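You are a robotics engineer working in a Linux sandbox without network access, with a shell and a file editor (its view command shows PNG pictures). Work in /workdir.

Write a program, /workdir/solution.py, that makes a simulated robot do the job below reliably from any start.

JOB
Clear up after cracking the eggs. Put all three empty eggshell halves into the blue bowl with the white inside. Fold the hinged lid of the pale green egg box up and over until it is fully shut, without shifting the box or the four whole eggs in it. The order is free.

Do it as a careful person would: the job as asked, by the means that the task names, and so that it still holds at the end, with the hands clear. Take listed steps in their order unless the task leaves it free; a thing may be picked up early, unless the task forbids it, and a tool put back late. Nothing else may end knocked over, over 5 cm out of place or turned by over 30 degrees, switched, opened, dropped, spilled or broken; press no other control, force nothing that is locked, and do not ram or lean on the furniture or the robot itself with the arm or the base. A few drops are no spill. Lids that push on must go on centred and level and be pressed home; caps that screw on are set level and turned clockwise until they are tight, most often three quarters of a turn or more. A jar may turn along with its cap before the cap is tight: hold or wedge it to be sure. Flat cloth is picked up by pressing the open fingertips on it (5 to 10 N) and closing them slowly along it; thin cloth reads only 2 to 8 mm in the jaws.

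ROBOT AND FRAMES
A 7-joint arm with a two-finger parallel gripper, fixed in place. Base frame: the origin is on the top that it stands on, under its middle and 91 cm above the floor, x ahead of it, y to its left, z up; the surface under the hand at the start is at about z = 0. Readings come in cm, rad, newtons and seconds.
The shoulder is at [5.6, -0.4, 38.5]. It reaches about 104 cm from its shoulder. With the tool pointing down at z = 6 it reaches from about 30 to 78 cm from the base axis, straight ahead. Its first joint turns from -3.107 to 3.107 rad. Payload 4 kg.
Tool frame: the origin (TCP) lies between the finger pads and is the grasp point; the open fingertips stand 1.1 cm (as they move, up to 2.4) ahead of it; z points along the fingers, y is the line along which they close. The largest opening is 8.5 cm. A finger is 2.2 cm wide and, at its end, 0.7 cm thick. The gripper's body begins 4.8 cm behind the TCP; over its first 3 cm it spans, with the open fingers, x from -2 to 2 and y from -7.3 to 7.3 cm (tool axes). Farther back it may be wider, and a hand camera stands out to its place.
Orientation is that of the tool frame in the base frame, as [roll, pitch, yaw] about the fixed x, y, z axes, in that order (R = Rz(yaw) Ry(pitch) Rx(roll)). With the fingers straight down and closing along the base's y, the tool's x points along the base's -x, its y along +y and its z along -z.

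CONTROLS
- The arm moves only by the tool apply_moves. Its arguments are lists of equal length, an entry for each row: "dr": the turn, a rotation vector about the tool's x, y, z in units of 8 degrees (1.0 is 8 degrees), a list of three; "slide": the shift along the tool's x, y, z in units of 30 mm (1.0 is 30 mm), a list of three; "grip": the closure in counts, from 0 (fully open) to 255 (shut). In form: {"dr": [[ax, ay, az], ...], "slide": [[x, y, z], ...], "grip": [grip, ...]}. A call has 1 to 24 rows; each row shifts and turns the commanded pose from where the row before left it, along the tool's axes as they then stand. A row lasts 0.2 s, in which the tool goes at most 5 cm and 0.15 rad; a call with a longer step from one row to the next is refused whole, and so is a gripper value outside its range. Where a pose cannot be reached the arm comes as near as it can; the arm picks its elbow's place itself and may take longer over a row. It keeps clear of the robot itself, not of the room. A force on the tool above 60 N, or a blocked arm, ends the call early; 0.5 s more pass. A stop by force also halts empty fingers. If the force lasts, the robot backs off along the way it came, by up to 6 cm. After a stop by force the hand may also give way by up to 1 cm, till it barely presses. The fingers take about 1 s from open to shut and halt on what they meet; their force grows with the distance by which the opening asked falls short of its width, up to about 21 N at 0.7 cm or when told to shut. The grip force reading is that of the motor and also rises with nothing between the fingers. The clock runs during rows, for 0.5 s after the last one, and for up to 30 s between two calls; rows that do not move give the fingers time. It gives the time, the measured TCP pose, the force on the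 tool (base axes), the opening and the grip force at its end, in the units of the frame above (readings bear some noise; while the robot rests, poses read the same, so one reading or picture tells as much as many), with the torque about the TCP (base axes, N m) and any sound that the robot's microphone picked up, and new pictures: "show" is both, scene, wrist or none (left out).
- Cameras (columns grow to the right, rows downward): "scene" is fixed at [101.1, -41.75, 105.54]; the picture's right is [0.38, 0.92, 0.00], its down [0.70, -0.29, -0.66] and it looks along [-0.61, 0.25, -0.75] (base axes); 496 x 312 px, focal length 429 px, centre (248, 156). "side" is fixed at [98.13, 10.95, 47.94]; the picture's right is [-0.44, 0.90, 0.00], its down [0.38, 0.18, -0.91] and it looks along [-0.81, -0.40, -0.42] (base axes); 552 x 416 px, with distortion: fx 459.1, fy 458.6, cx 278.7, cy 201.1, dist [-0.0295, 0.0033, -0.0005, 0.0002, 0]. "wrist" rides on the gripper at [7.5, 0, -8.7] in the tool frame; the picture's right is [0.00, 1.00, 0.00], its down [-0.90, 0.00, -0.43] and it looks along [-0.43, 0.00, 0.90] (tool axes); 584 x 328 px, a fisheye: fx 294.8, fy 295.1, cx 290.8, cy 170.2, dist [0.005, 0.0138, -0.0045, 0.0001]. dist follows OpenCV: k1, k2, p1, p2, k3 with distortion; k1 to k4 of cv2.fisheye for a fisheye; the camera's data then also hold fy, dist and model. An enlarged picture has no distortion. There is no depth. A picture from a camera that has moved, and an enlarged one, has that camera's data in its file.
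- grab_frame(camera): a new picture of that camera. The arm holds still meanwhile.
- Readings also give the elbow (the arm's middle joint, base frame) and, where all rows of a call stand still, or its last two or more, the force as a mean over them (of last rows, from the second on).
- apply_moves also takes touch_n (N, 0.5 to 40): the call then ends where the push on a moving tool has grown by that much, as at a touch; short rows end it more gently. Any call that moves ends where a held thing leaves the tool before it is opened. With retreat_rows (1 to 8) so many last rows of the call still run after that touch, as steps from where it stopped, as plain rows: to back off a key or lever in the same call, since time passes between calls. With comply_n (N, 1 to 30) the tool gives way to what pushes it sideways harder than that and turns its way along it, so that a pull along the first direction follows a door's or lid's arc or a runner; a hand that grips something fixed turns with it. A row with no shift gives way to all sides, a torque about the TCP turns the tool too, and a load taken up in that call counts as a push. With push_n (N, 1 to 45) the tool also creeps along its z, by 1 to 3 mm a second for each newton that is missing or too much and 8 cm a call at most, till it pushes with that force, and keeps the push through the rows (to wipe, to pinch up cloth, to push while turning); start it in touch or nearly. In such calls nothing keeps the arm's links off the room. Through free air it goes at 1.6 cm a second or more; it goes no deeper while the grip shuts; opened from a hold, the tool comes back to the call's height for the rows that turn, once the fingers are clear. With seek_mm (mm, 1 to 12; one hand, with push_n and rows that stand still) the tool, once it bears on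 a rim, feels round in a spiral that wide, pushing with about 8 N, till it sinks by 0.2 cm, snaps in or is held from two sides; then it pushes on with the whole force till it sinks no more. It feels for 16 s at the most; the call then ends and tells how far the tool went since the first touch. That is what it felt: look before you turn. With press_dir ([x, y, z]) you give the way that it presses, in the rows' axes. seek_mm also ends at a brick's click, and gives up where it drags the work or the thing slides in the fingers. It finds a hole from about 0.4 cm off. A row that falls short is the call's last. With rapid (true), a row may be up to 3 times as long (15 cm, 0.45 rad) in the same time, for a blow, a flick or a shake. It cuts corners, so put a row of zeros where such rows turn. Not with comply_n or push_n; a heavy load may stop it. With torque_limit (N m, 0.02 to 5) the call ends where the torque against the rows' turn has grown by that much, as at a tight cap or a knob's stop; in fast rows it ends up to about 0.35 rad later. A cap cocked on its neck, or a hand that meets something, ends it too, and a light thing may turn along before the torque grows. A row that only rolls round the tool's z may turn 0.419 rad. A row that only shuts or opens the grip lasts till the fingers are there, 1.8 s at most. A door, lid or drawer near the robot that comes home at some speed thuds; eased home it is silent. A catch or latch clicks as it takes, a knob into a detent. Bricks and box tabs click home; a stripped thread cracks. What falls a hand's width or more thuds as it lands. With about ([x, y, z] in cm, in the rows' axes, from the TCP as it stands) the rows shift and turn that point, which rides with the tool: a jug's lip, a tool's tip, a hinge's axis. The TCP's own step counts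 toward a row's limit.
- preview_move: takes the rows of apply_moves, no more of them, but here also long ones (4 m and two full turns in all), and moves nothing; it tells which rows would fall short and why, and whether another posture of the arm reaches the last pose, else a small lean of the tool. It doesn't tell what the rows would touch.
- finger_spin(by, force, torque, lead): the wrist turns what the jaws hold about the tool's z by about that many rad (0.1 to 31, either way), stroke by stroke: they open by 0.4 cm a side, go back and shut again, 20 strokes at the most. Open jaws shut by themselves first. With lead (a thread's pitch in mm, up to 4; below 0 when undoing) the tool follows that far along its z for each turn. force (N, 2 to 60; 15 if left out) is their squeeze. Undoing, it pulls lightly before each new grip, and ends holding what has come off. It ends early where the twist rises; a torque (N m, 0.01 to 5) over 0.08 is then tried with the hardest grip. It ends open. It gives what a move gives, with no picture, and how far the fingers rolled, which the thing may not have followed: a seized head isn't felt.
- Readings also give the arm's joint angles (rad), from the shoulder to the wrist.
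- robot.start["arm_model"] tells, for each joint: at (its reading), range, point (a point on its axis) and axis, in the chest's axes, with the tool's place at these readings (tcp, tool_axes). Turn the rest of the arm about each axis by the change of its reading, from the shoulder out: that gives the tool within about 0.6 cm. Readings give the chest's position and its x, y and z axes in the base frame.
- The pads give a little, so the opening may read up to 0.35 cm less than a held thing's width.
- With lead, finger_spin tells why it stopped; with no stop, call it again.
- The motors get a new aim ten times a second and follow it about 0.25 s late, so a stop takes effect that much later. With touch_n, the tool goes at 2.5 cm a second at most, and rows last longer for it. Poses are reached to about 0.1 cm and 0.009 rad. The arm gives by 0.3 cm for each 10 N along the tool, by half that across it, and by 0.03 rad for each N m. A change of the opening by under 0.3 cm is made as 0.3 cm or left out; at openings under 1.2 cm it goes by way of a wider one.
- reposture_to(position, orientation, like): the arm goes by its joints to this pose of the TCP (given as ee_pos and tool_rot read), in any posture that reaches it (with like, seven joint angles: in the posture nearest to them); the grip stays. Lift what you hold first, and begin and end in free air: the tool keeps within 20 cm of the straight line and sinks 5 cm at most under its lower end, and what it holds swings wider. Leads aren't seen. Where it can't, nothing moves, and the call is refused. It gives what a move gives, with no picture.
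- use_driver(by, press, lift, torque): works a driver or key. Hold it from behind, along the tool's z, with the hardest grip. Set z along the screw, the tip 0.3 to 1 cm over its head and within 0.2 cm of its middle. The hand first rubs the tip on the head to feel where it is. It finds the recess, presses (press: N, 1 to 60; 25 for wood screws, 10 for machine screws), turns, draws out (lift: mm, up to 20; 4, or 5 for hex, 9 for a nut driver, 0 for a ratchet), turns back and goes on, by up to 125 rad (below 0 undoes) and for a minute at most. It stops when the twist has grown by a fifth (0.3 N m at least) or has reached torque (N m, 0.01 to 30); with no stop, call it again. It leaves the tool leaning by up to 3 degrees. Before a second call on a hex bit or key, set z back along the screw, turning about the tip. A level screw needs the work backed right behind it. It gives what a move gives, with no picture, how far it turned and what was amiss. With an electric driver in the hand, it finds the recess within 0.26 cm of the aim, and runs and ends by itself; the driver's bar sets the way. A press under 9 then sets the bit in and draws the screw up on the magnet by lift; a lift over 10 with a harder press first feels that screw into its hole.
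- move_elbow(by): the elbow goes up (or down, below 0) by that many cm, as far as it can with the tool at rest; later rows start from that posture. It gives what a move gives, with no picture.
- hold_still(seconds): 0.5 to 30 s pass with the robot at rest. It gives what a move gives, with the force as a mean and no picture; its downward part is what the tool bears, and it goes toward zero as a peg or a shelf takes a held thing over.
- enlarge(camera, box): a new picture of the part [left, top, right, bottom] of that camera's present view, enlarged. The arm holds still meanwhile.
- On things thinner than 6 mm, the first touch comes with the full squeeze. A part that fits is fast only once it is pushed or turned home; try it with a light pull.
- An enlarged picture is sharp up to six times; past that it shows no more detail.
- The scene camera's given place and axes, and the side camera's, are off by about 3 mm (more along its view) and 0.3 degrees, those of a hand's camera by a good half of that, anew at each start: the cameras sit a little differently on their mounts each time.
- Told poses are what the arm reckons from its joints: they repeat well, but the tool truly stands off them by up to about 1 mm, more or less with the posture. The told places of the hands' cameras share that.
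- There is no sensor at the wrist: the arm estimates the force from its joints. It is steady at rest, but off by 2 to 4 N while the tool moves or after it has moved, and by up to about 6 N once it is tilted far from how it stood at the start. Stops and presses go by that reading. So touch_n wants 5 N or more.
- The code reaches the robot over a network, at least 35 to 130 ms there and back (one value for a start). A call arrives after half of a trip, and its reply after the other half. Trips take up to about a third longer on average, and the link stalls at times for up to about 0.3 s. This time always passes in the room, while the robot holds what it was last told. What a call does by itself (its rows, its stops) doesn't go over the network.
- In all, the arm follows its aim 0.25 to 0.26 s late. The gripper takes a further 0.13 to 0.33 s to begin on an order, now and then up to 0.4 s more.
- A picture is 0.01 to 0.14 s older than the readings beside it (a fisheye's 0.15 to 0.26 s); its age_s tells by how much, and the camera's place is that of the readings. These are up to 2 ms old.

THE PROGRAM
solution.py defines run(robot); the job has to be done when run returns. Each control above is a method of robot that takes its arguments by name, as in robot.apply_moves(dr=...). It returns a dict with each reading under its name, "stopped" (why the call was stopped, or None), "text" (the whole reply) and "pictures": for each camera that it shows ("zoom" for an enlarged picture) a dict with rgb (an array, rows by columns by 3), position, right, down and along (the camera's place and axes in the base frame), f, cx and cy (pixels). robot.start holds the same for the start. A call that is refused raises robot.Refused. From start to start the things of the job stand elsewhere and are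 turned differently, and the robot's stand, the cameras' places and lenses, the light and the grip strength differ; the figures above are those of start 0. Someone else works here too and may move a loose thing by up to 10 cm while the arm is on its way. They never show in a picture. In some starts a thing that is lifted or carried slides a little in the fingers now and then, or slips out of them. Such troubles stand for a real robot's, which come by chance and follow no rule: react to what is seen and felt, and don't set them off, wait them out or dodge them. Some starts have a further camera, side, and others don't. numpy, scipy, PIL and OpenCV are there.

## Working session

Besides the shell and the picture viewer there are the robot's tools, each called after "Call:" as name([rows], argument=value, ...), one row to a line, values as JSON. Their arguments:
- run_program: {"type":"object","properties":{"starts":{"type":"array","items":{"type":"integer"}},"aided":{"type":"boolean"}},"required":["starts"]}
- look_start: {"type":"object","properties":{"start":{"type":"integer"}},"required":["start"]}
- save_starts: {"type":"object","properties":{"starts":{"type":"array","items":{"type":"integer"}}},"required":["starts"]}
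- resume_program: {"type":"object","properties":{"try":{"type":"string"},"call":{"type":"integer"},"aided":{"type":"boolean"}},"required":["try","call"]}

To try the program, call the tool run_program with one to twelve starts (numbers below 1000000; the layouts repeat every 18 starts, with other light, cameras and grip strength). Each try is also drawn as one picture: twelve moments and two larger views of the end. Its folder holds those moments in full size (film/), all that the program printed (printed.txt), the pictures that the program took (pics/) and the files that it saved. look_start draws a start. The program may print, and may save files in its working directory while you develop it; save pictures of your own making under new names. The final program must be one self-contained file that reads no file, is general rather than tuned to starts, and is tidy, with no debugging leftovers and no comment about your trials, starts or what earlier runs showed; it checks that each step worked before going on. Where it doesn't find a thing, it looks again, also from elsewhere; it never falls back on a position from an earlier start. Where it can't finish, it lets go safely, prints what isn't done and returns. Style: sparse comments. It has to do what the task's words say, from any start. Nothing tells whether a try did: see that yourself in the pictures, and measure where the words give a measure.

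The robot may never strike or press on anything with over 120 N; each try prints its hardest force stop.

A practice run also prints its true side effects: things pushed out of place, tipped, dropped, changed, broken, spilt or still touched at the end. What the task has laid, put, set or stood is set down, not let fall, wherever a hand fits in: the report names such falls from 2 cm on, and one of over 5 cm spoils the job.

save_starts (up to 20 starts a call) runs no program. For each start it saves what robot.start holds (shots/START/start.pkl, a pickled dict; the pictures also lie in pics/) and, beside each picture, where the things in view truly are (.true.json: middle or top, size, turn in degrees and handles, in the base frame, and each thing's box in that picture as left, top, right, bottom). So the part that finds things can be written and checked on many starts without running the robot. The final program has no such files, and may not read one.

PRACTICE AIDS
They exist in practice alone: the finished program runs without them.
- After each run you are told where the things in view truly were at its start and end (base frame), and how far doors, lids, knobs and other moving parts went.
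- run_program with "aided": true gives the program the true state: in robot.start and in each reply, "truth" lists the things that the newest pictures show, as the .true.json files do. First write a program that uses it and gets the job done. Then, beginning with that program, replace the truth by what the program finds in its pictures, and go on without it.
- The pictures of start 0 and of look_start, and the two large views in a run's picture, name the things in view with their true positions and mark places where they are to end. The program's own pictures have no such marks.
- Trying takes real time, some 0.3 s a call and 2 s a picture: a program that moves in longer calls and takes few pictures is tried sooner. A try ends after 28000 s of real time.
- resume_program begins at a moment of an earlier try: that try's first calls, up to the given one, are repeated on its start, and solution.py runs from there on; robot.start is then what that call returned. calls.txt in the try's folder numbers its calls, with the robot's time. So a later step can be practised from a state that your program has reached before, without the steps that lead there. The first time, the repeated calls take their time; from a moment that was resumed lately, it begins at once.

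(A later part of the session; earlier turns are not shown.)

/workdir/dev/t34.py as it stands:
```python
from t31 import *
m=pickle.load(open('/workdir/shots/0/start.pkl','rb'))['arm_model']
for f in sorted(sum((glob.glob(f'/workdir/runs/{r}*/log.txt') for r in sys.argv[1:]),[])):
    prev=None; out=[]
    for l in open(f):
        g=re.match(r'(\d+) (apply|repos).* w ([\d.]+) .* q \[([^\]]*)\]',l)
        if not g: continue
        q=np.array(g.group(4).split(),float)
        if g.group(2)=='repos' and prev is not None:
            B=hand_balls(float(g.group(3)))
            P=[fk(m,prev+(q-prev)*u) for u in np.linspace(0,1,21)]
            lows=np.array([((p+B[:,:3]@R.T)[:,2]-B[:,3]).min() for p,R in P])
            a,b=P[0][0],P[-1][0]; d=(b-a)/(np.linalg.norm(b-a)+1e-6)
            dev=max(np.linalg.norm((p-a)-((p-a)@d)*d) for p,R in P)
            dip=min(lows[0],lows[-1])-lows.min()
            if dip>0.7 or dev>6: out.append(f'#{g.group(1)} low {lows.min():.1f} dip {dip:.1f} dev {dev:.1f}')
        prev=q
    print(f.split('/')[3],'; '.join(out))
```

```bash
cd /workdir; wc -l dev/s*.py
```

```text
  357 dev/s1_vision.py
  225 dev/s2_plan.py
  349 dev/s3_job.py
  213 dev/s3_old.py
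   49 dev/s9_debug.py
 1193 total
```

```bash
cd /workdir/dev; sed -i 's/(apply|repos)/(apply|repos|move_)/' t34.py; sed -i 's/if dip>0.7 or dev>6/if True/' t34.py; python3 t34.py 037; cat s3_job.py
```

```text
037_start1016 #3 low 37.3 dip 0.1 dev 0.6
037_start1020 #3 low 34.5 dip 2.8 dev 2.2
037_start35 #3 low 36.7 dip 0.3 dev 0.2
037_start45013 #3 low 34.0 dip 3.1 dev 2.5
037_start7013 #3 low 31.1 dip 6.2 dev 5.2
037_start7201 #3 low 37.0 dip 0.3 dev 0.2


# ---- Moving

class Stuck(Exception):
    """A move did not go as planned."""


class Arm:
    def __init__(self, robot):
        self.robot, self.grip, self.mount = robot, 0, np.zeros(6)
        self.note(robot.start)

    def note(self, reply):
        self.reply = reply
        self.pose = Pose(np.array(reply["ee_pos"], float), Rotation.from_euler("xyz", reply["tool_rot"]).as_matrix())
        return reply["stopped"]

    def follow(self, poses, step=4.0, **options):
        """Goes through the poses on straight lines; returns why it was stopped, if it was."""
        (place, axes), turns, slides = self.pose, [], []
        for pose in poses:
            turn = Rotation.from_matrix(axes.T @ pose.axes).as_rotvec()
            rows = int(max(1, np.ceil(np.linalg.norm(pose.place - place) / step), np.ceil(np.linalg.norm(turn) / 0.13)))
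            for _ in range(rows):
                turns.append((np.degrees(turn) / rows / 8).tolist())
                slides.append((axes.T @ (pose.place - place) / rows / 3).tolist())
                axes = axes @ Rotation.from_rotvec(turn / rows).as_matrix()
            place = pose.place
        for i in range(0, len(turns), 24):
            rows = dict(dr=turns[i:i + 24], slide=slides[i:i + 24], grip=[self.grip] * len(turns[i:i + 24]))
            if self.note(self.robot.apply_moves(**rows, **options)):
                break
        return self.reply["stopped"]

    def distance(self, pose):
        return np.linalg.norm(pose.place - self.pose.place)

    def go(self, *poses, **options):
        stopped = self.follow(poses, **options)
        if stopped and "left the tool" in stopped:
            stopped = self.follow(poses[-1:], **options)
        if self.distance(poses[-1]) > 1.0:
            raise Stuck(stopped or "the arm fell short")

    def swing(self, pose):
        """Goes through free air, and ends with the elbow upright."""
        try:
            self.note(self.robot.reposture_to(position=pose.place.tolist(), like=posture(pose),
                                              orientation=Rotation.from_matrix(pose.axes).as_euler("xyz").tolist()))
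        except self.robot.Refused:
            self.follow([pose])
        if self.distance(pose) > 1.0:
            raise Stuck(self.reply["stopped"] or "the arm fell short")

    def shifted(self, shift):
        return Pose(self.pose.place + shift, self.pose.axes)

    def feel(self, goal, near, force=6, step=0.4):
        """Goes toward a goal until it is near it or meets something twice at one place; returns the way left."""
        last, held = np.inf, self.holds()
        while self.follow([goal], step=step, touch_n=force) and held == self.holds() and near < self.distance(goal) < last - 0.4:
            last = self.distance(goal)
            self.follow([self.shifted(0.6 * (self.pose.place - goal.place) / last)])
        return self.distance(goal)

    def ease_off(self):
        if self.reply["stopped"]:
            self.follow([drawn_back(self.pose, 0.3)])

    def set_opening(self, opening):
        self.grip = int(np.interp(opening, [0, 2.5, 4.0, 6.2, 8.5], [255, 180, 135, 70, 0]))
        self.note(self.robot.apply_moves(dr=[[0, 0, 0]], slide=[[0, 0, 0]], grip=[self.grip]))

    def holds(self):
        return self.reply["gripper_force"] > 5 and self.reply["gripper_width"] > 1.5

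    def view(self, boxes):
        self.note(self.robot.hold_still(seconds=0.5))
        whole = self.robot.grab_frame(camera="wrist")["pictures"]["wrist"]
        parts = [[int(round(edge)) for edge in box] for box in boxes(whole)]
        return remounted([whole] + [self.robot.enlarge(camera="wrist", box=part)["pictures"]["zoom"] for part in parts], self.mount)

    def wide_view(self):
        def tiles(picture):
            height, width = picture["rgb"].shape[:2]
            side = 0.6 * height
            return [(x, y, x + side, y + side) for x, y in ((width / 2 - side, 0), (width / 2, 0), ((width - side) / 2, height - side))]
        return self.view(tiles)

    def close_view(self, point, radius):
        def around(picture):
            pixels = np.clip(project(picture, point + circle(radius)), 0, picture["rgb"].shape[1::-1])
            return [(*pixels.min(0), *pixels.max(0))] if np.ptp(pixels, axis=0).min() > 30 else []
        return self.view(around)


# ---- The job

class Job:
    CENTRE, HALF = (24.0, -18.0), 46.0
    SWEEPS = np.arange(-112, 22, 19), np.arange(-141, 50, 19), np.arange(-135, 45, 16)
    SHUT = 5.0

    def __init__(self, robot):
        self.arm, self.troubles = Arm(robot), (Stuck, robot.Refused)
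        self.box, self.doubted_box, self.lid_tries = None, None, 0
        self.inspected = []  # pairs of a place and the shell there, if any
        self.failed = []     # grasps that came to nothing
        self.laid = []       # where the shells that were laid lie, from the bowl's middle
        self.source = None   # where the shell in the fingers came from

    def leave_start(self):
        """Draws the wrist in before rising, as there may be a shelf overhead; a low elbow would make the first swing dip."""
        arm = self.arm
        place, axes = arm.pose
        azimuth, goal = bearing(place), lookout(bearing(place))
        spin = np.degrees(np.arctan2(axes[1, 0], axes[0, 0])) - azimuth
        with suppress(*self.troubles):
            arm.follow([Pose(place + min(4, goal.place[2] - place[2]) * UP, attitude(azimuth, spin, 28)),
                        Pose(goal.place + 3 * heading(azimuth) + 2 * UP, attitude(azimuth, spin, 18))])
            arm.note(arm.robot.move_elbow(by=20))

    def rise(self):
        arm = self.arm
        if arm.pose.place[2] < SAFE_Z - 1:
            arm.go(drawn_back(arm.pose, 5), above(arm.pose))

    def withdraw(self):
        self.rise()
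        self.arm.swing(lookout(bearing(self.arm.pose.place)))

    def approach(self, pose, opening):
        self.arm.swing(lookout(bearing(pose.place)))
        self.arm.set_opening(opening)
        self.arm.swing(above(pose))
        self.arm.go(drawn_back(pose, HOVER))

    def tour(self, poses, look):
        """The views from a row of poses, beginning at its nearer end."""
        views = []
        for pose in poses[::1 if self.arm.distance(poses[0]) < self.arm.distance(poses[-1]) else -1]:
            self.arm.swing(pose)
            views.append(look())
        return views

    def survey(self, azimuths):
        arm, area = self.arm, (self.CENTRE, self.HALF)
        self.withdraw()
        if not arm.holds():
            arm.set_opening(8.5)
        twist = 0 if arm.mount.any() else 15
        views = self.tour([lookout(azimuth, twist=twist * (-1) ** i) for i, azimuth in enumerate(azimuths)], arm.wide_view)
        if twist:
            arm.mount = mount_error(views, self.CENTRE)
            views = [remounted(view, arm.mount) for view in views]
        counter = Counter(views, *area)
        self.track_box(views)
        bowl = find_bowl(views, *area, counter.tint)
        rings = find_shells(views, np.arange(1.4, 6), *area, 30, counter.tint)
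        places = [ring.middle for ring in rings if from_base(ring.middle) > 0]
        places = [place for place in places if self.box is None or from_tray(place, self.box) > 0]
        binned = [place for place in places if bowl is not None and apart(place, bowl) < BOWL_R - 1][:SHELLS]
        places = [place for place in places if bowl is None or apart(place, bowl) > BOWL_R - 1]
        count = SHELLS - max(arm.holds(), min(len(binned), len(self.laid)))
        return Scene(counter, find_posts(views, *area), self.box, bowl, self.loose_shells(places, count, counter.tint), binned)

    def track_box(self, views):
        box, fit = find_open_box(views, self.CENTRE, self.HALF)
        if fit > 0.55:
            self.box = box
        elif self.box is not None:
            box, fit = fit_box(views, self.box._replace(lid=0))
            gap, match = lid_gap(views, box)
            if match > 0.5:
                self.box = box._replace(lid=max(0, gap))

    def loose_shells(self, places, count, counter_tint):
        """Those of the places that prove to hold a shell. Shells that stand on the counter come last, the lowest first."""
        shells = []
        for place in places[:count + 3]:
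            shell = self.inspect(place, counter_tint) if len(shells) < count else None
            if shell and all(apart(shell.middle, other.middle) > 3 for other in shells):
                shells.append(shell)
        return sorted(shells, key=lambda shell: shell.height)

    def inspect(self, place, counter_tint):
        """The shell at a place as close views from five sides show it, or None."""
        for known, shell in self.inspected:
            if apart(known, place) < 0.8:
                return shell
        azimuths = np.clip(bearing(place), -110, 10) + np.arange(-40, 41, 20)
        views = self.tour([lookout(azimuth, place) for azimuth in azimuths], lambda: self.arm.close_view(place, 7))
        rings, shell = find_shells(views, np.arange(1.4, 6), place, 3.5, 3, counter_tint), None
        if rings and rings[0].score > 0.42:
            rim = rings[0].middle
            shell = Shell(rim, rim_height(views, rim) if rim[2] < 3.8 else 0, dome_side(rings[0], counter_tint))
        self.inspected.append((place, shell))
        return shell

    def check_box(self, box):
        """One close view may call for a new survey, but does not overrule two that agree."""
        if box.lid == LID_OPEN and not (self.doubted_box and apart(self.doubted_box, box) < 0.5):
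            near, fit = fit_box([self.arm.close_view(from_box(box, (0, 0, 0)), 13)], box)
            if fit < 0.48 or apart(near, box) > 0.6:
                self.doubted_box = box
                raise Stuck("the egg box is not where it was")

    def shut_lid(self, box, side):
        arm, path = self.arm, lid_path(box, side)
        self.approach(path[0], 0.2)
        self.check_box(box)
        self.lid_tries += 1
        if arm.feel(path[0], 0.5) > 0.8:
            raise Stuck("no room under the lid")
        self.box = box._replace(lid=90)
        arm.go(*path[1:], step=0.7, touch_n=12)
        left = arm.feel(arm.shifted(-3.0 * UP), 1.6, force=3 + 3 * self.lid_tries, step=0.2)
        if 0.5 < left < 1.6:
            self.box = box._replace(lid=0)
        arm.go(arm.shifted(5 * UP), arm.shifted(22 * UP))

    def pick(self, middle, pose, first_try, counter_tint):
        arm = self.arm
        self.inspected = [(place, known) for place, known in self.inspected if apart(place, middle) > 5]
        self.failed.append(pose)
        self.approach(pose, GRASP_OPENING)
        rings = find_shells([arm.close_view(middle, 5)], [max(middle[2], 1.2)], middle, 1.2, 1, counter_tint)
        if rings and rings[0].score > 0.4:
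            pose = grasp_pose(rings[0].middle, pose.axes)
        elif first_try:
            raise Stuck("the shell is not where it was")
        arm.go(drawn_back(pose, 6.5))
        if arm.feel(pose, 0.3) > 1.2:
            raise Stuck("the fingers met something beside the shell")
        arm.ease_off()
        for opening in (3.4, 2.8, 2.2):
            arm.set_opening(opening)
            if arm.reply["gripper_force"] > 12:
                break
        self.source = arm.pose
        self.rise()
        self.check_hold()
        self.failed.pop()

    def check_hold(self):
        if not self.arm.holds():
            raise Stuck("the shell is not in the fingers")

    def set_down(self, scene):
        arm, others = self.arm, list(scene.binned)
        unseen = [scene.bowl + offset for offset in self.laid if all(apart(scene.bowl + offset, other) > 2.5 for other in others)]
        others += unseen[:max(0, len(self.laid) - len(others))]
        self.laid = [other - scene.bowl for other in others[:len(self.laid)]]
        for last_try in (False, False, True):
            pose = plan_set_down(scene._replace(binned=others))
            if pose is None:
                raise Stuck("no way into the bowl")
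            arm.swing(above(pose))
            self.check_hold()
            bowl = find_bowl([arm.close_view(scene.bowl, 10)], scene.bowl, 3, scene.counter.tint)
            if bowl is None or apart(bowl, scene.bowl) > 1.5:
                raise Stuck("the bowl is not where it was")
            pose = Pose(pose.place + bowl - scene.bowl, pose.axes)
            arm.go(drawn_back(pose, HOVER), drawn_back(pose, 7))
            self.check_hold()
            left, spot = arm.feel(pose, 0.6), drawn_back(pose, -FOOT).place + SHELL_H * UP
            self.check_hold()
            if left < 1.2 or last_try and left < 2.5:
                self.let_go()
                self.laid.append(spot - bowl)
                return
            others.append(spot)
            self.rise()
        raise Stuck("no room in the bowl")

    def let_go(self):
        """Opens only a little at first, as the bowl is narrow at the bottom."""
        arm, width = self.arm, self.arm.reply["gripper_width"]
        arm.ease_off()
        arm.set_opening(width + 0.55)
        arm.follow([drawn_back(arm.pose, 1.0)])
        arm.set_opening(width + 1.0)

    def put_back(self):
        self.withdraw()
        self.arm.swing(above(self.source))
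        self.arm.go(drawn_back(self.source, HOVER), drawn_back(self.source, 6))
        self.arm.feel(drawn_back(self.source, -1), 1.0)
        self.let_go()

    def advance(self, scene):
        """Does the next thing that can be done, and tells whether there was any."""
        if not self.arm.holds():
            side = scene.box and scene.box.lid > self.SHUT and self.lid_tries < 4 and plan_lid(scene)
            if side:
                self.shut_lid(scene.box, side)
                return True
            for shell in scene.loose if scene.bowl is not None else []:
                failed = [pose for pose in self.failed if apart(pose.place, shell.middle) < 2.5]
                pose = len(failed) < 5 and plan_grasp(scene, shell, failed)
                if pose:
                    self.pick(shell.middle, pose, not failed, scene.counter.tint)
                    break
        if scene.bowl is None or not self.arm.holds():
            return False
        self.set_down(scene)
        return True

    def left_to_do(self, scene):
        left = []
        if scene.box is None or scene.box.lid > self.SHUT:
            left.append("the egg box was not found" if scene.box is None else "the egg box is not shut")
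        missing = max(len(scene.loose) + self.arm.holds(), SHELLS - max(len(scene.binned), len(self.laid)))
        if missing or scene.bowl is None:
            left.append("the bowl was not found" if scene.bowl is None else f"{missing} of the shells not in the bowl")
        return left

    def work(self):
        """Looks and acts in turn; returns what is left to do."""
        left, searches = ["nothing could be looked at"], 0
        for _ in range(16):
            try:
                scene = self.survey(self.SWEEPS[searches])
                left = self.left_to_do(scene)
                if left and self.advance(scene):
                    continue
                searches, self.inspected = searches + 1, []
                if not left or searches == len(self.SWEEPS):
                    break
            except self.troubles as trouble:
                print("Looking again:", trouble)
        return left

    def finish(self):
        try:
            if self.arm.holds():
                self.put_back()
            self.withdraw()
        except self.troubles as trouble:
            print("The hand is not clear:", trouble)


def run(robot):
    job = Job(robot)
    job.leave_start()
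    left = job.work()
    job.finish()
    print("Not done: " + "; ".join(left) if left else "The shells are in the bowl and the egg box is shut.")
```

```bash
cd /workdir/dev; cat s1_vision.py
```

```text
"""Shuts the egg box and puts three eggshell halves into the blue bowl. Lengths in cm, angles in degrees."""
from collections import namedtuple
from contextlib import suppress
from functools import cached_property
from itertools import product

import cv2
import numpy as np
from scipy.optimize import minimize
from scipy.spatial.transform import Rotation

UP = np.array([0.0, 0.0, 1.0])
AXES = ("right", "down", "along")

SHELLS, SHELL_R, SHELL_H = 3, 2.0, 2.5
BOWL_R, BOWL_H, BOWL_FLOOR = 7.4, 6.7, 0.8
BOWL_WALL = np.array([[0, 0.65], [3.3, 0.65], [5.25, 2.5], [6.6, 4.5], [7.3, 6.6]])
BOX_DEPTH, BOX_HALF, HINGE_Z, LID_H, LID_TAPER, LID_OPEN = 10.4, 7.65, 3.5, 3.4, 0.9, 150.0
CUP_R, CUPS = 2.3, np.array(list(product((2.75, 7.75), (-5.05, 0, 5.05), (-0.1,))))
POSTS = (1.9, 17.6, (3.7, 2.4)), (5.9, 14.5, (4.5, 6.6))  # bottle and jug: radius and height of the top, widths

Box = namedtuple("Box", "x y yaw lid")  # middle of the hinge, heading of the front, angle of the lid
Post = namedtuple("Post", "top widths")
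Ring = namedtuple("Ring", "middle score flats")


def heading(angle):
    a = np.radians(angle)
    return np.stack([np.cos(a), np.sin(a), 0 * a], -1)


def span(half, step):
    n = round(half / step)
    return np.arange(-n, n + 1) * step


def lattice(centre, half, step, z):
    x, y = np.meshgrid(centre[0] + span(half, step), centre[1] + span(half, step))
    return np.stack([x, y, np.full_like(x, z)], -1).astype(np.float32)


def apart(a, b):
    return np.linalg.norm(np.asarray(a)[..., :2] - np.asarray(b)[..., :2], axis=-1)


def circle(radius):
    return radius * heading(np.arange(0, 360, 7.5))


def box_frame(box, lid):
    """Origin and axes (rows: away from the hinge, along it, up) of the tray, or of the lid at an angle."""
    front, c, s = heading(box.yaw), np.cos(np.radians(lid)), np.sin(np.radians(lid))
    return np.array([box.x, box.y, HINGE_Z]), np.array([c * front + s * UP, np.cross(UP, front), c * UP - s * front])


def from_box(box, points, lid=0.0):
    origin, axes = box_frame(box, lid)
    return origin + np.asarray(points) @ axes


def to_box(box, points, lid=0.0):
    origin, axes = box_frame(box, lid)
    return (points - origin) @ axes.T


def lid_outline(height):
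    """The lid's rounded outline at a height over its rim."""
    around = circle(1.0) @ Rotation.from_euler("z", 3, degrees=True).as_matrix()
    half = np.array([BOX_DEPTH / 2, BOX_HALF, 0]) - LID_TAPER * height / LID_H
    return half * around / ((around ** 8).sum(-1, keepdims=True)) ** (1 / 8) + [BOX_DEPTH / 2, 0, height]


# ---- Seeing. A view is a list of pictures from one place, the finest last.

def project(picture, points):
    d = np.float32(points) - np.float32(picture["position"])
    x, y, z = (d @ np.float32(picture[axis]) for axis in AXES)
    if picture.get("model") == "fisheye":
        r = np.hypot(x, y) + 1e-6
        t = np.arctan2(r, z)
        scale = t * np.polyval(np.float32([*picture["dist"][::-1], 1]), t * t) / r
    else:
        scale = 1 / np.maximum(z, 1e-3)
    return np.stack([picture["f"] * x * scale + picture["cx"],
                     picture.get("fy", picture["f"]) * y * scale + picture["cy"]], -1).astype(np.float32)


def sample(view, points, step):
    """Log colours at a sheet of points that lie a step apart, and which of them are in view."""
    colour, seen = np.zeros(points.shape, np.float32), np.zeros(points.shape[:2], bool)
    for picture in view:
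        pixels = project(picture, points) - 0.5
        height, width = picture["rgb"].shape[:2]
        inside = cv2.inRange(pixels, (2, 2), (width - 3, height - 3)) > 0
        if inside.any():
            blur = max(0.6, 0.35 * step * picture["f"] / (picture["position"][2] - points[0, 0, 2]))
            image = cv2.GaussianBlur(np.log(picture["rgb"].astype(np.float32) + 8), (0, 0), float(blur))
            colour[inside] = cv2.remap(image, pixels, None, cv2.INTER_LINEAR)[inside]
            seen |= inside
    return colour, seen


def tint(colour):
    """Redness and yellowness, whatever the brightness."""
    return colour[..., :2] - colour[..., 1:]


def smooth(image, sigma):
    return cv2.GaussianBlur(image, (0, 0), sigma)


class Flat:
    """A view laid on a level plane."""

    def __init__(self, view, centre, half, step, z):
        points = lattice(centre, half, step, z)
        self.eye, self.corner, self.step, self.z = np.float32(view[0]["position"]), points[0, 0, :2], step, z
        self.colour, self.seen = sample(view, points, step)

    @cached_property
    def edges(self):
        """Edges as vectors of twice their angle, about one long wherever there is contrast."""
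        dx, dy = (cv2.Sobel(self.colour, -1, i, 1 - i) / 8 for i in (1, 0))
        edges = np.stack([(dx * dx - dy * dy).mean(-1), (2 * dx * dy).mean(-1)], -1)
        edges /= np.linalg.norm(edges, axis=-1, keepdims=True) + 0.025 ** 2
        return smooth(edges * cv2.erode(self.seen.astype(np.uint8), np.ones((3, 3)))[..., None], 0.6)

    def pixels(self, points):
        stretch = (self.eye[2] - self.z) / (self.eye[2] - points[..., 2:])
        return np.float32((self.eye[:2] + (points[..., :2] - self.eye[:2]) * stretch - self.corner) / self.step)

    def read(self, image, points):
        pixels = self.pixels(points).reshape(-1, points.shape[-2], 2)
        values = cv2.remap(np.asarray(image, np.float32), pixels, None, cv2.INTER_LINEAR)
        return values.reshape(points.shape[:-1] + image.shape[2:])

    def grain(self):
        grey = self.colour.mean(-1)
        return np.clip(smooth(grey, 1) - smooth(grey, 3.5), -0.04, 0.04) * self.seen

    def tints(self, points):
        return tint(self.read(self.colour, points))

    def follows(self, curves):
        """How well the edges follow closed curves, 1 at best."""
        pixels = self.pixels(curves)
        dx, dy = np.moveaxis(np.roll(pixels, 1, -2) - np.roll(pixels, -1, -2), -1, 0)
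        edges = self.read(self.edges, curves)
        return ((edges[..., 0] * (dy * dy - dx * dx) - edges[..., 1] * 2 * dx * dy) / (dx * dx + dy * dy + 1e-6)).mean(-1)

    def rings(self, radius):
        """The same for a circle about every point of the plane."""
        x, y = np.meshgrid(*[span(radius + 2 * self.step, self.step)] * 2)
        band, angle = np.exp(-2 * ((np.hypot(x, y) - radius) / self.step) ** 2), 2 * np.arctan2(y, x)
        return sum(cv2.filter2D(self.edges[..., i], -1, np.float32(band * wave(angle) / band.sum()),
                                borderType=cv2.BORDER_CONSTANT) for i, wave in enumerate((np.cos, np.sin)))


def best_views(scores, count=3):
    return np.sort(scores, 0)[-count:].mean(0)


def climb(score, guess, reach, count):
    """The arguments within reach of a guess that score highest, by ever finer grids."""
    offsets = np.array(list(product(*[np.linspace(-r, r, count if r else 1) for r in reach])))
    for shrink in (1, 0.4, 0.15):
        trials = guess + shrink * offsets
        guess = trials[np.argmax(score(trials))]
    return guess


def mount_offset(view, error):
    """The shift and turn of a camera that sits off by an error: along its three axes, then about them."""
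    axes = np.array([view[0][axis] for axis in AXES])
    return np.float32(error[:3] @ axes), np.float32(Rotation.from_rotvec(np.radians(error[3:]) @ axes).as_matrix())


def remounted(view, error):
    shift, turn = mount_offset(view, error)
    return [dict(picture, position=picture["position"] + shift, **{axis: turn @ picture[axis] for axis in AXES})
            for picture in view]


def mount_error(views, centre):
    """The error of the camera's mount that makes the counter's grain match from view to view."""
    flats, points = [Flat(view, centre, 41, 0.12, 0.0) for view in views], lattice(centre, 40, 0.3, 0)
    grains = [flat.grain() for flat in flats]

    def match(error):
        offsets = [mount_offset(view, error) for view in views]
        seen = np.array([flat.read(grain, flat.eye + (points - flat.eye - shift) @ turn)
                         for flat, grain, (shift, turn) in zip(flats, grains, offsets)])
        return float((seen[1:] * seen[:-1]).sum() + (seen[2:] * seen[:-2]).sum())

    guess = climb(lambda trials: [match(trial) for trial in trials], np.zeros(6), (0.75, 0.75, 0, 0, 0, 0), 5)
    start = dict(initial_simplex=guess + 0.3 * np.eye(7, 6), xatol=0.01, fatol=np.inf)
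    return minimize(lambda error: -match(error), guess, method="Nelder-Mead", options=start).x


def ring_votes(views, radius, heights, centre, half, slack):
    """A lattice, and at each height over it how well the best views show a level circle."""
    step, votes = 0.1 if radius < 4 else 0.15, []
    points = lattice(centre, half, 2 * step, 0)
    for view in views:
        flat = Flat(view, centre, half + radius + 1, step, np.mean(heights))
        image = cv2.dilate(flat.rings(radius), np.ones((slack, slack)))
        votes.append([flat.read(image, points + np.float32(z * UP)) for z in heights])
    return points, np.array([best_views(level) for level in zip(*votes)])


def find_rings(views, radius, heights, centre, half, count):
    """The best level circles that the views agree on, each with the flats that show it best."""
    points, votes = ring_votes(views, radius, heights, centre, half, 3)
    levels, scores = votes.argmax(0), votes.max(0)
    for _ in range(count):
        peak = np.unravel_index(scores.argmax(), scores.shape)
        guess = points[peak] + heights[levels[peak]] * UP
        scores[apart(points, guess) < 3] = -1
        near = [Flat(view, guess, radius + 1.5, 0.07, guess[2]) for view in views]
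        middle = climb(lambda trials: sum(flat.follows(trials[:, None] + circle(radius)) for flat in near),
                       guess, (0.45, 0.45, 1.0 * (len(heights) > 1)), 9)
        fits = [flat.follows(middle + circle(radius)) for flat in near]
        yield Ring(middle, best_views(fits), [near[i] for i in np.argsort(fits)[-3:]])


def ring_tints(ring, radii):
    """Tints about a ring's middle: views by radii by angles."""
    return np.array([flat.tints(ring.middle + np.array([circle(r) for r in radii])) for flat in ring.flats])


def middle_tint(tints):
    return np.median(np.reshape(tints, (-1, 2)), 0)


class Counter:
    """Where the counter is bare, which is where its grain matches between views, and its tint there."""
    STEP = 0.2

    def __init__(self, views, centre, half):
        flats = [Flat(view, centre, half, self.STEP, 0.0) for view in views]
        self.points, self.bare, tints = lattice(centre, half, self.STEP, 0), np.zeros(flats[0].seen.shape, np.uint8), []
        for pair in zip(flats, flats[1:]):
            way = (pair[1].eye - pair[0].eye)[1::-1] / apart(pair[1].eye, pair[0].eye)
            a, b = (np.clip(np.dstack(np.gradient(smooth(f.colour.mean(-1), 0.8))) @ way, -0.04, 0.04) for f in pair)
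            match = 2 * smooth(a * b, 3) / (smooth(a * a + b * b, 3) + 0.006 ** 2)
            match = cv2.morphologyEx(np.uint8((match > 0.6) & pair[0].seen & pair[1].seen), cv2.MORPH_OPEN, np.ones((9, 9)))
            self.bare |= match
            tints.append(tint(pair[0].colour[match > 0]))
        self.tint = middle_tint(np.vstack(tints))


def box_curves(box):
    lid = [from_box(box, lid_outline(0), box.lid)]
    if box.lid > 90:
        return np.array(3 * lid + [from_box(box, cup + circle(CUP_R)) for cup in CUPS])
    return np.array(lid + [from_box(box, lid_outline(LID_H), box.lid)])


def fit_box(views, box):
    """The box near a guess, and how well it fits."""
    flats = [Flat(view, (box.x, box.y), 17, 0.12, HINGE_Z) for view in views]

    def fits(trials):
        curves = np.array([box_curves(Box(*trial, box.lid)) for trial in trials])
        return best_views([flat.follows(curves).mean(-1) for flat in flats])

    pose = climb(fits, np.array(box[:3]), (0.6, 0.6, 4), 7)
    return Box(*pose, box.lid), fits([pose])[0]


def find_open_box(views, centre, half):
    """By the pattern of its six cups; the lid tells its back from its front."""
    points, (votes,) = ring_votes(views, CUP_R, [HINGE_Z], centre, half, 5)
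    step, offsets, guesses = apart(points[0, 0], points[0, 1]), CUPS - CUPS.mean(0), []
    for yaw in range(0, 180, 3):
        shifts = np.round(from_box(Box(0, 0, yaw, 0), offsets) / step).astype(int)
        total = sum(np.roll(votes, (-dy, -dx), (0, 1)) for dx, dy, _ in shifts)
        guesses.append((total.max(), yaw, points.reshape(-1, 3)[total.argmax()]))
    _, yaw, middle = max(guesses, key=lambda guess: guess[0])
    boxes = [Box(*(middle - CUPS[:, 0].mean() * heading(front))[:2], front, LID_OPEN) for front in (yaw, yaw - 180)]
    return max((fit_box(views, box) for box in boxes), key=lambda fit: fit[1])


def lid_gap(views, box):
    """The slope at which the print on a nearly shut lid looks the same in the nearest views, and how alike it looks."""
    top, middle = lattice((0, 0), 6.0, 0.08, 0)[:, 28:-28], from_box(box, (BOX_DEPTH / 2, 0, LID_H))
    nearest = sorted(views, key=lambda view: apart(view[0]["position"], middle))[:3]
    flats = [Flat(view, middle, 10, 0.08, middle[2]) for view in nearest]
    prints = [smooth(flat.colour, 0.8) - smooth(flat.colour, 3) for flat in flats]

    def match(slope, lift):
        points = from_box(box, top, slope) - from_box(box, (0, 0, 0)) + middle + lift * UP
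        grain = np.array([flat.read(image, points).ravel() for flat, image in zip(flats, prints)])
        grain /= np.linalg.norm(grain, axis=1, keepdims=True) + 1e-6
        return (grain[1:] @ grain[0]).mean()

    slope, lift = climb(lambda trials: [match(*trial) for trial in trials], np.array([6, 0.6]), (12, 1.5), 13)
    return slope, match(slope, lift)


def find_bowl(views, centre, half, counter_tint):
    """The middle of the rim of the bowl that is blue outside and white inside, or None."""
    for ring in find_rings(views, BOWL_R, [BOWL_H], centre, half, 3):
        inside = middle_tint(ring_tints(ring, (5, 6))) - counter_tint
        rim = (ring_tints(ring, np.arange(7.1, 7.9, 0.1)) - counter_tint).sum(-1).min(1)
        if ring.score > 0.35 and inside[1] < -0.1 and np.percentile(rim, 20) < -0.4:
            return ring.middle
    return None


def find_posts(views, centre, half):
    """The tall things that tip easily, by their round tops."""
    return [Post(ring.middle, widths) for radius, height, widths in POSTS
            for ring in find_rings(views, radius, [height], centre, half, 1) if ring.score > 0.42]


def find_shells(views, heights, centre, half, count, counter_tint):
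    """Rings that may be shells, the surest first. Inside, a shell has about the counter's tint; outside it is brown."""
    rings, shells = [], []
    for ring in find_rings(views, SHELL_R, heights, centre, half, count):
        redness, yellowness = middle_tint(ring_tints(ring, (0.5, 1.0, 1.4))) - counter_tint
        if ring.score > 0.33 and ring.middle[2] < 6.2 and -0.08 < redness < 0.3 and -0.15 < yellowness < 0.5:
            redness, yellowness = np.moveaxis(ring_tints(ring, np.arange(0.2, 2.7, 0.1)) - counter_tint, -1, 0)
            brown = ((redness > 0.07) & (0.17 < yellowness) & (yellowness < 0.7)).mean((1, 2)).max()
            rings.append(ring._replace(score=ring.score + 0.5 * min(brown, 0.4)))
    for ring in sorted(rings, key=lambda ring: -ring.score):
        if all(apart(ring.middle, other.middle) > 3.3 for other in shells):
            shells.append(ring)
    return shells


def dome_side(ring, counter_tint):
    """Which way the brown dome of a shell on its side points; zero for any other shell."""
    brown = np.clip((ring_tints(ring, np.arange(0.2, 2.2, 0.1)) - counter_tint).sum(-1), 0, 0.4)
    side = (brown[..., None] * circle(1)).mean((0, 1, 2))
    return side / np.linalg.norm(side) if np.linalg.norm(side) > 0.042 else np.zeros(3)


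def level(flats, images, middle, radii, reach):
    """The height near a point's at which a band around it looks the same in all views."""
    band = np.float32([middle + radius * heading(np.arange(0, 360, 1.5)) for radius in radii])

    def match(lift):
        seen = np.array([flat.read(image, band + np.float32(lift * UP)).ravel() for flat, image in zip(flats, images)])
        seen -= seen.mean(1, keepdims=True)
        return np.linalg.norm((seen / (np.linalg.norm(seen, axis=1, keepdims=True) + 1e-6)).sum(0))

    return middle[2] + climb(lambda trials: [match(lift) for lift, in trials], np.zeros(1), (reach,), 21)[0]


def rim_height(views, rim):
    """How high a shell's broken edge stands over the counter."""
    near, ground = ([Flat(view, rim, *plane) for view in views] for plane in ((3.5, 0.04, rim[2]), (7, 0.07, 0.0)))
    disc = cv2.getStructuringElement(cv2.MORPH_ELLIPSE, (7, 7))
    lines = [cv2.morphologyEx(smooth(flat.colour.mean(-1), 0.6), cv2.MORPH_BLACKHAT, disc) for flat in near]
    top = level(near, [smooth(np.minimum(line, 0.12), 3) for line in lines], rim, np.arange(1.6, 2.4, 0.04), 0.6)
    return top - level(ground, [flat.grain() for flat in ground], rim * [1, 1, 0], np.arange(3, 6, 0.1), 1.2)
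```

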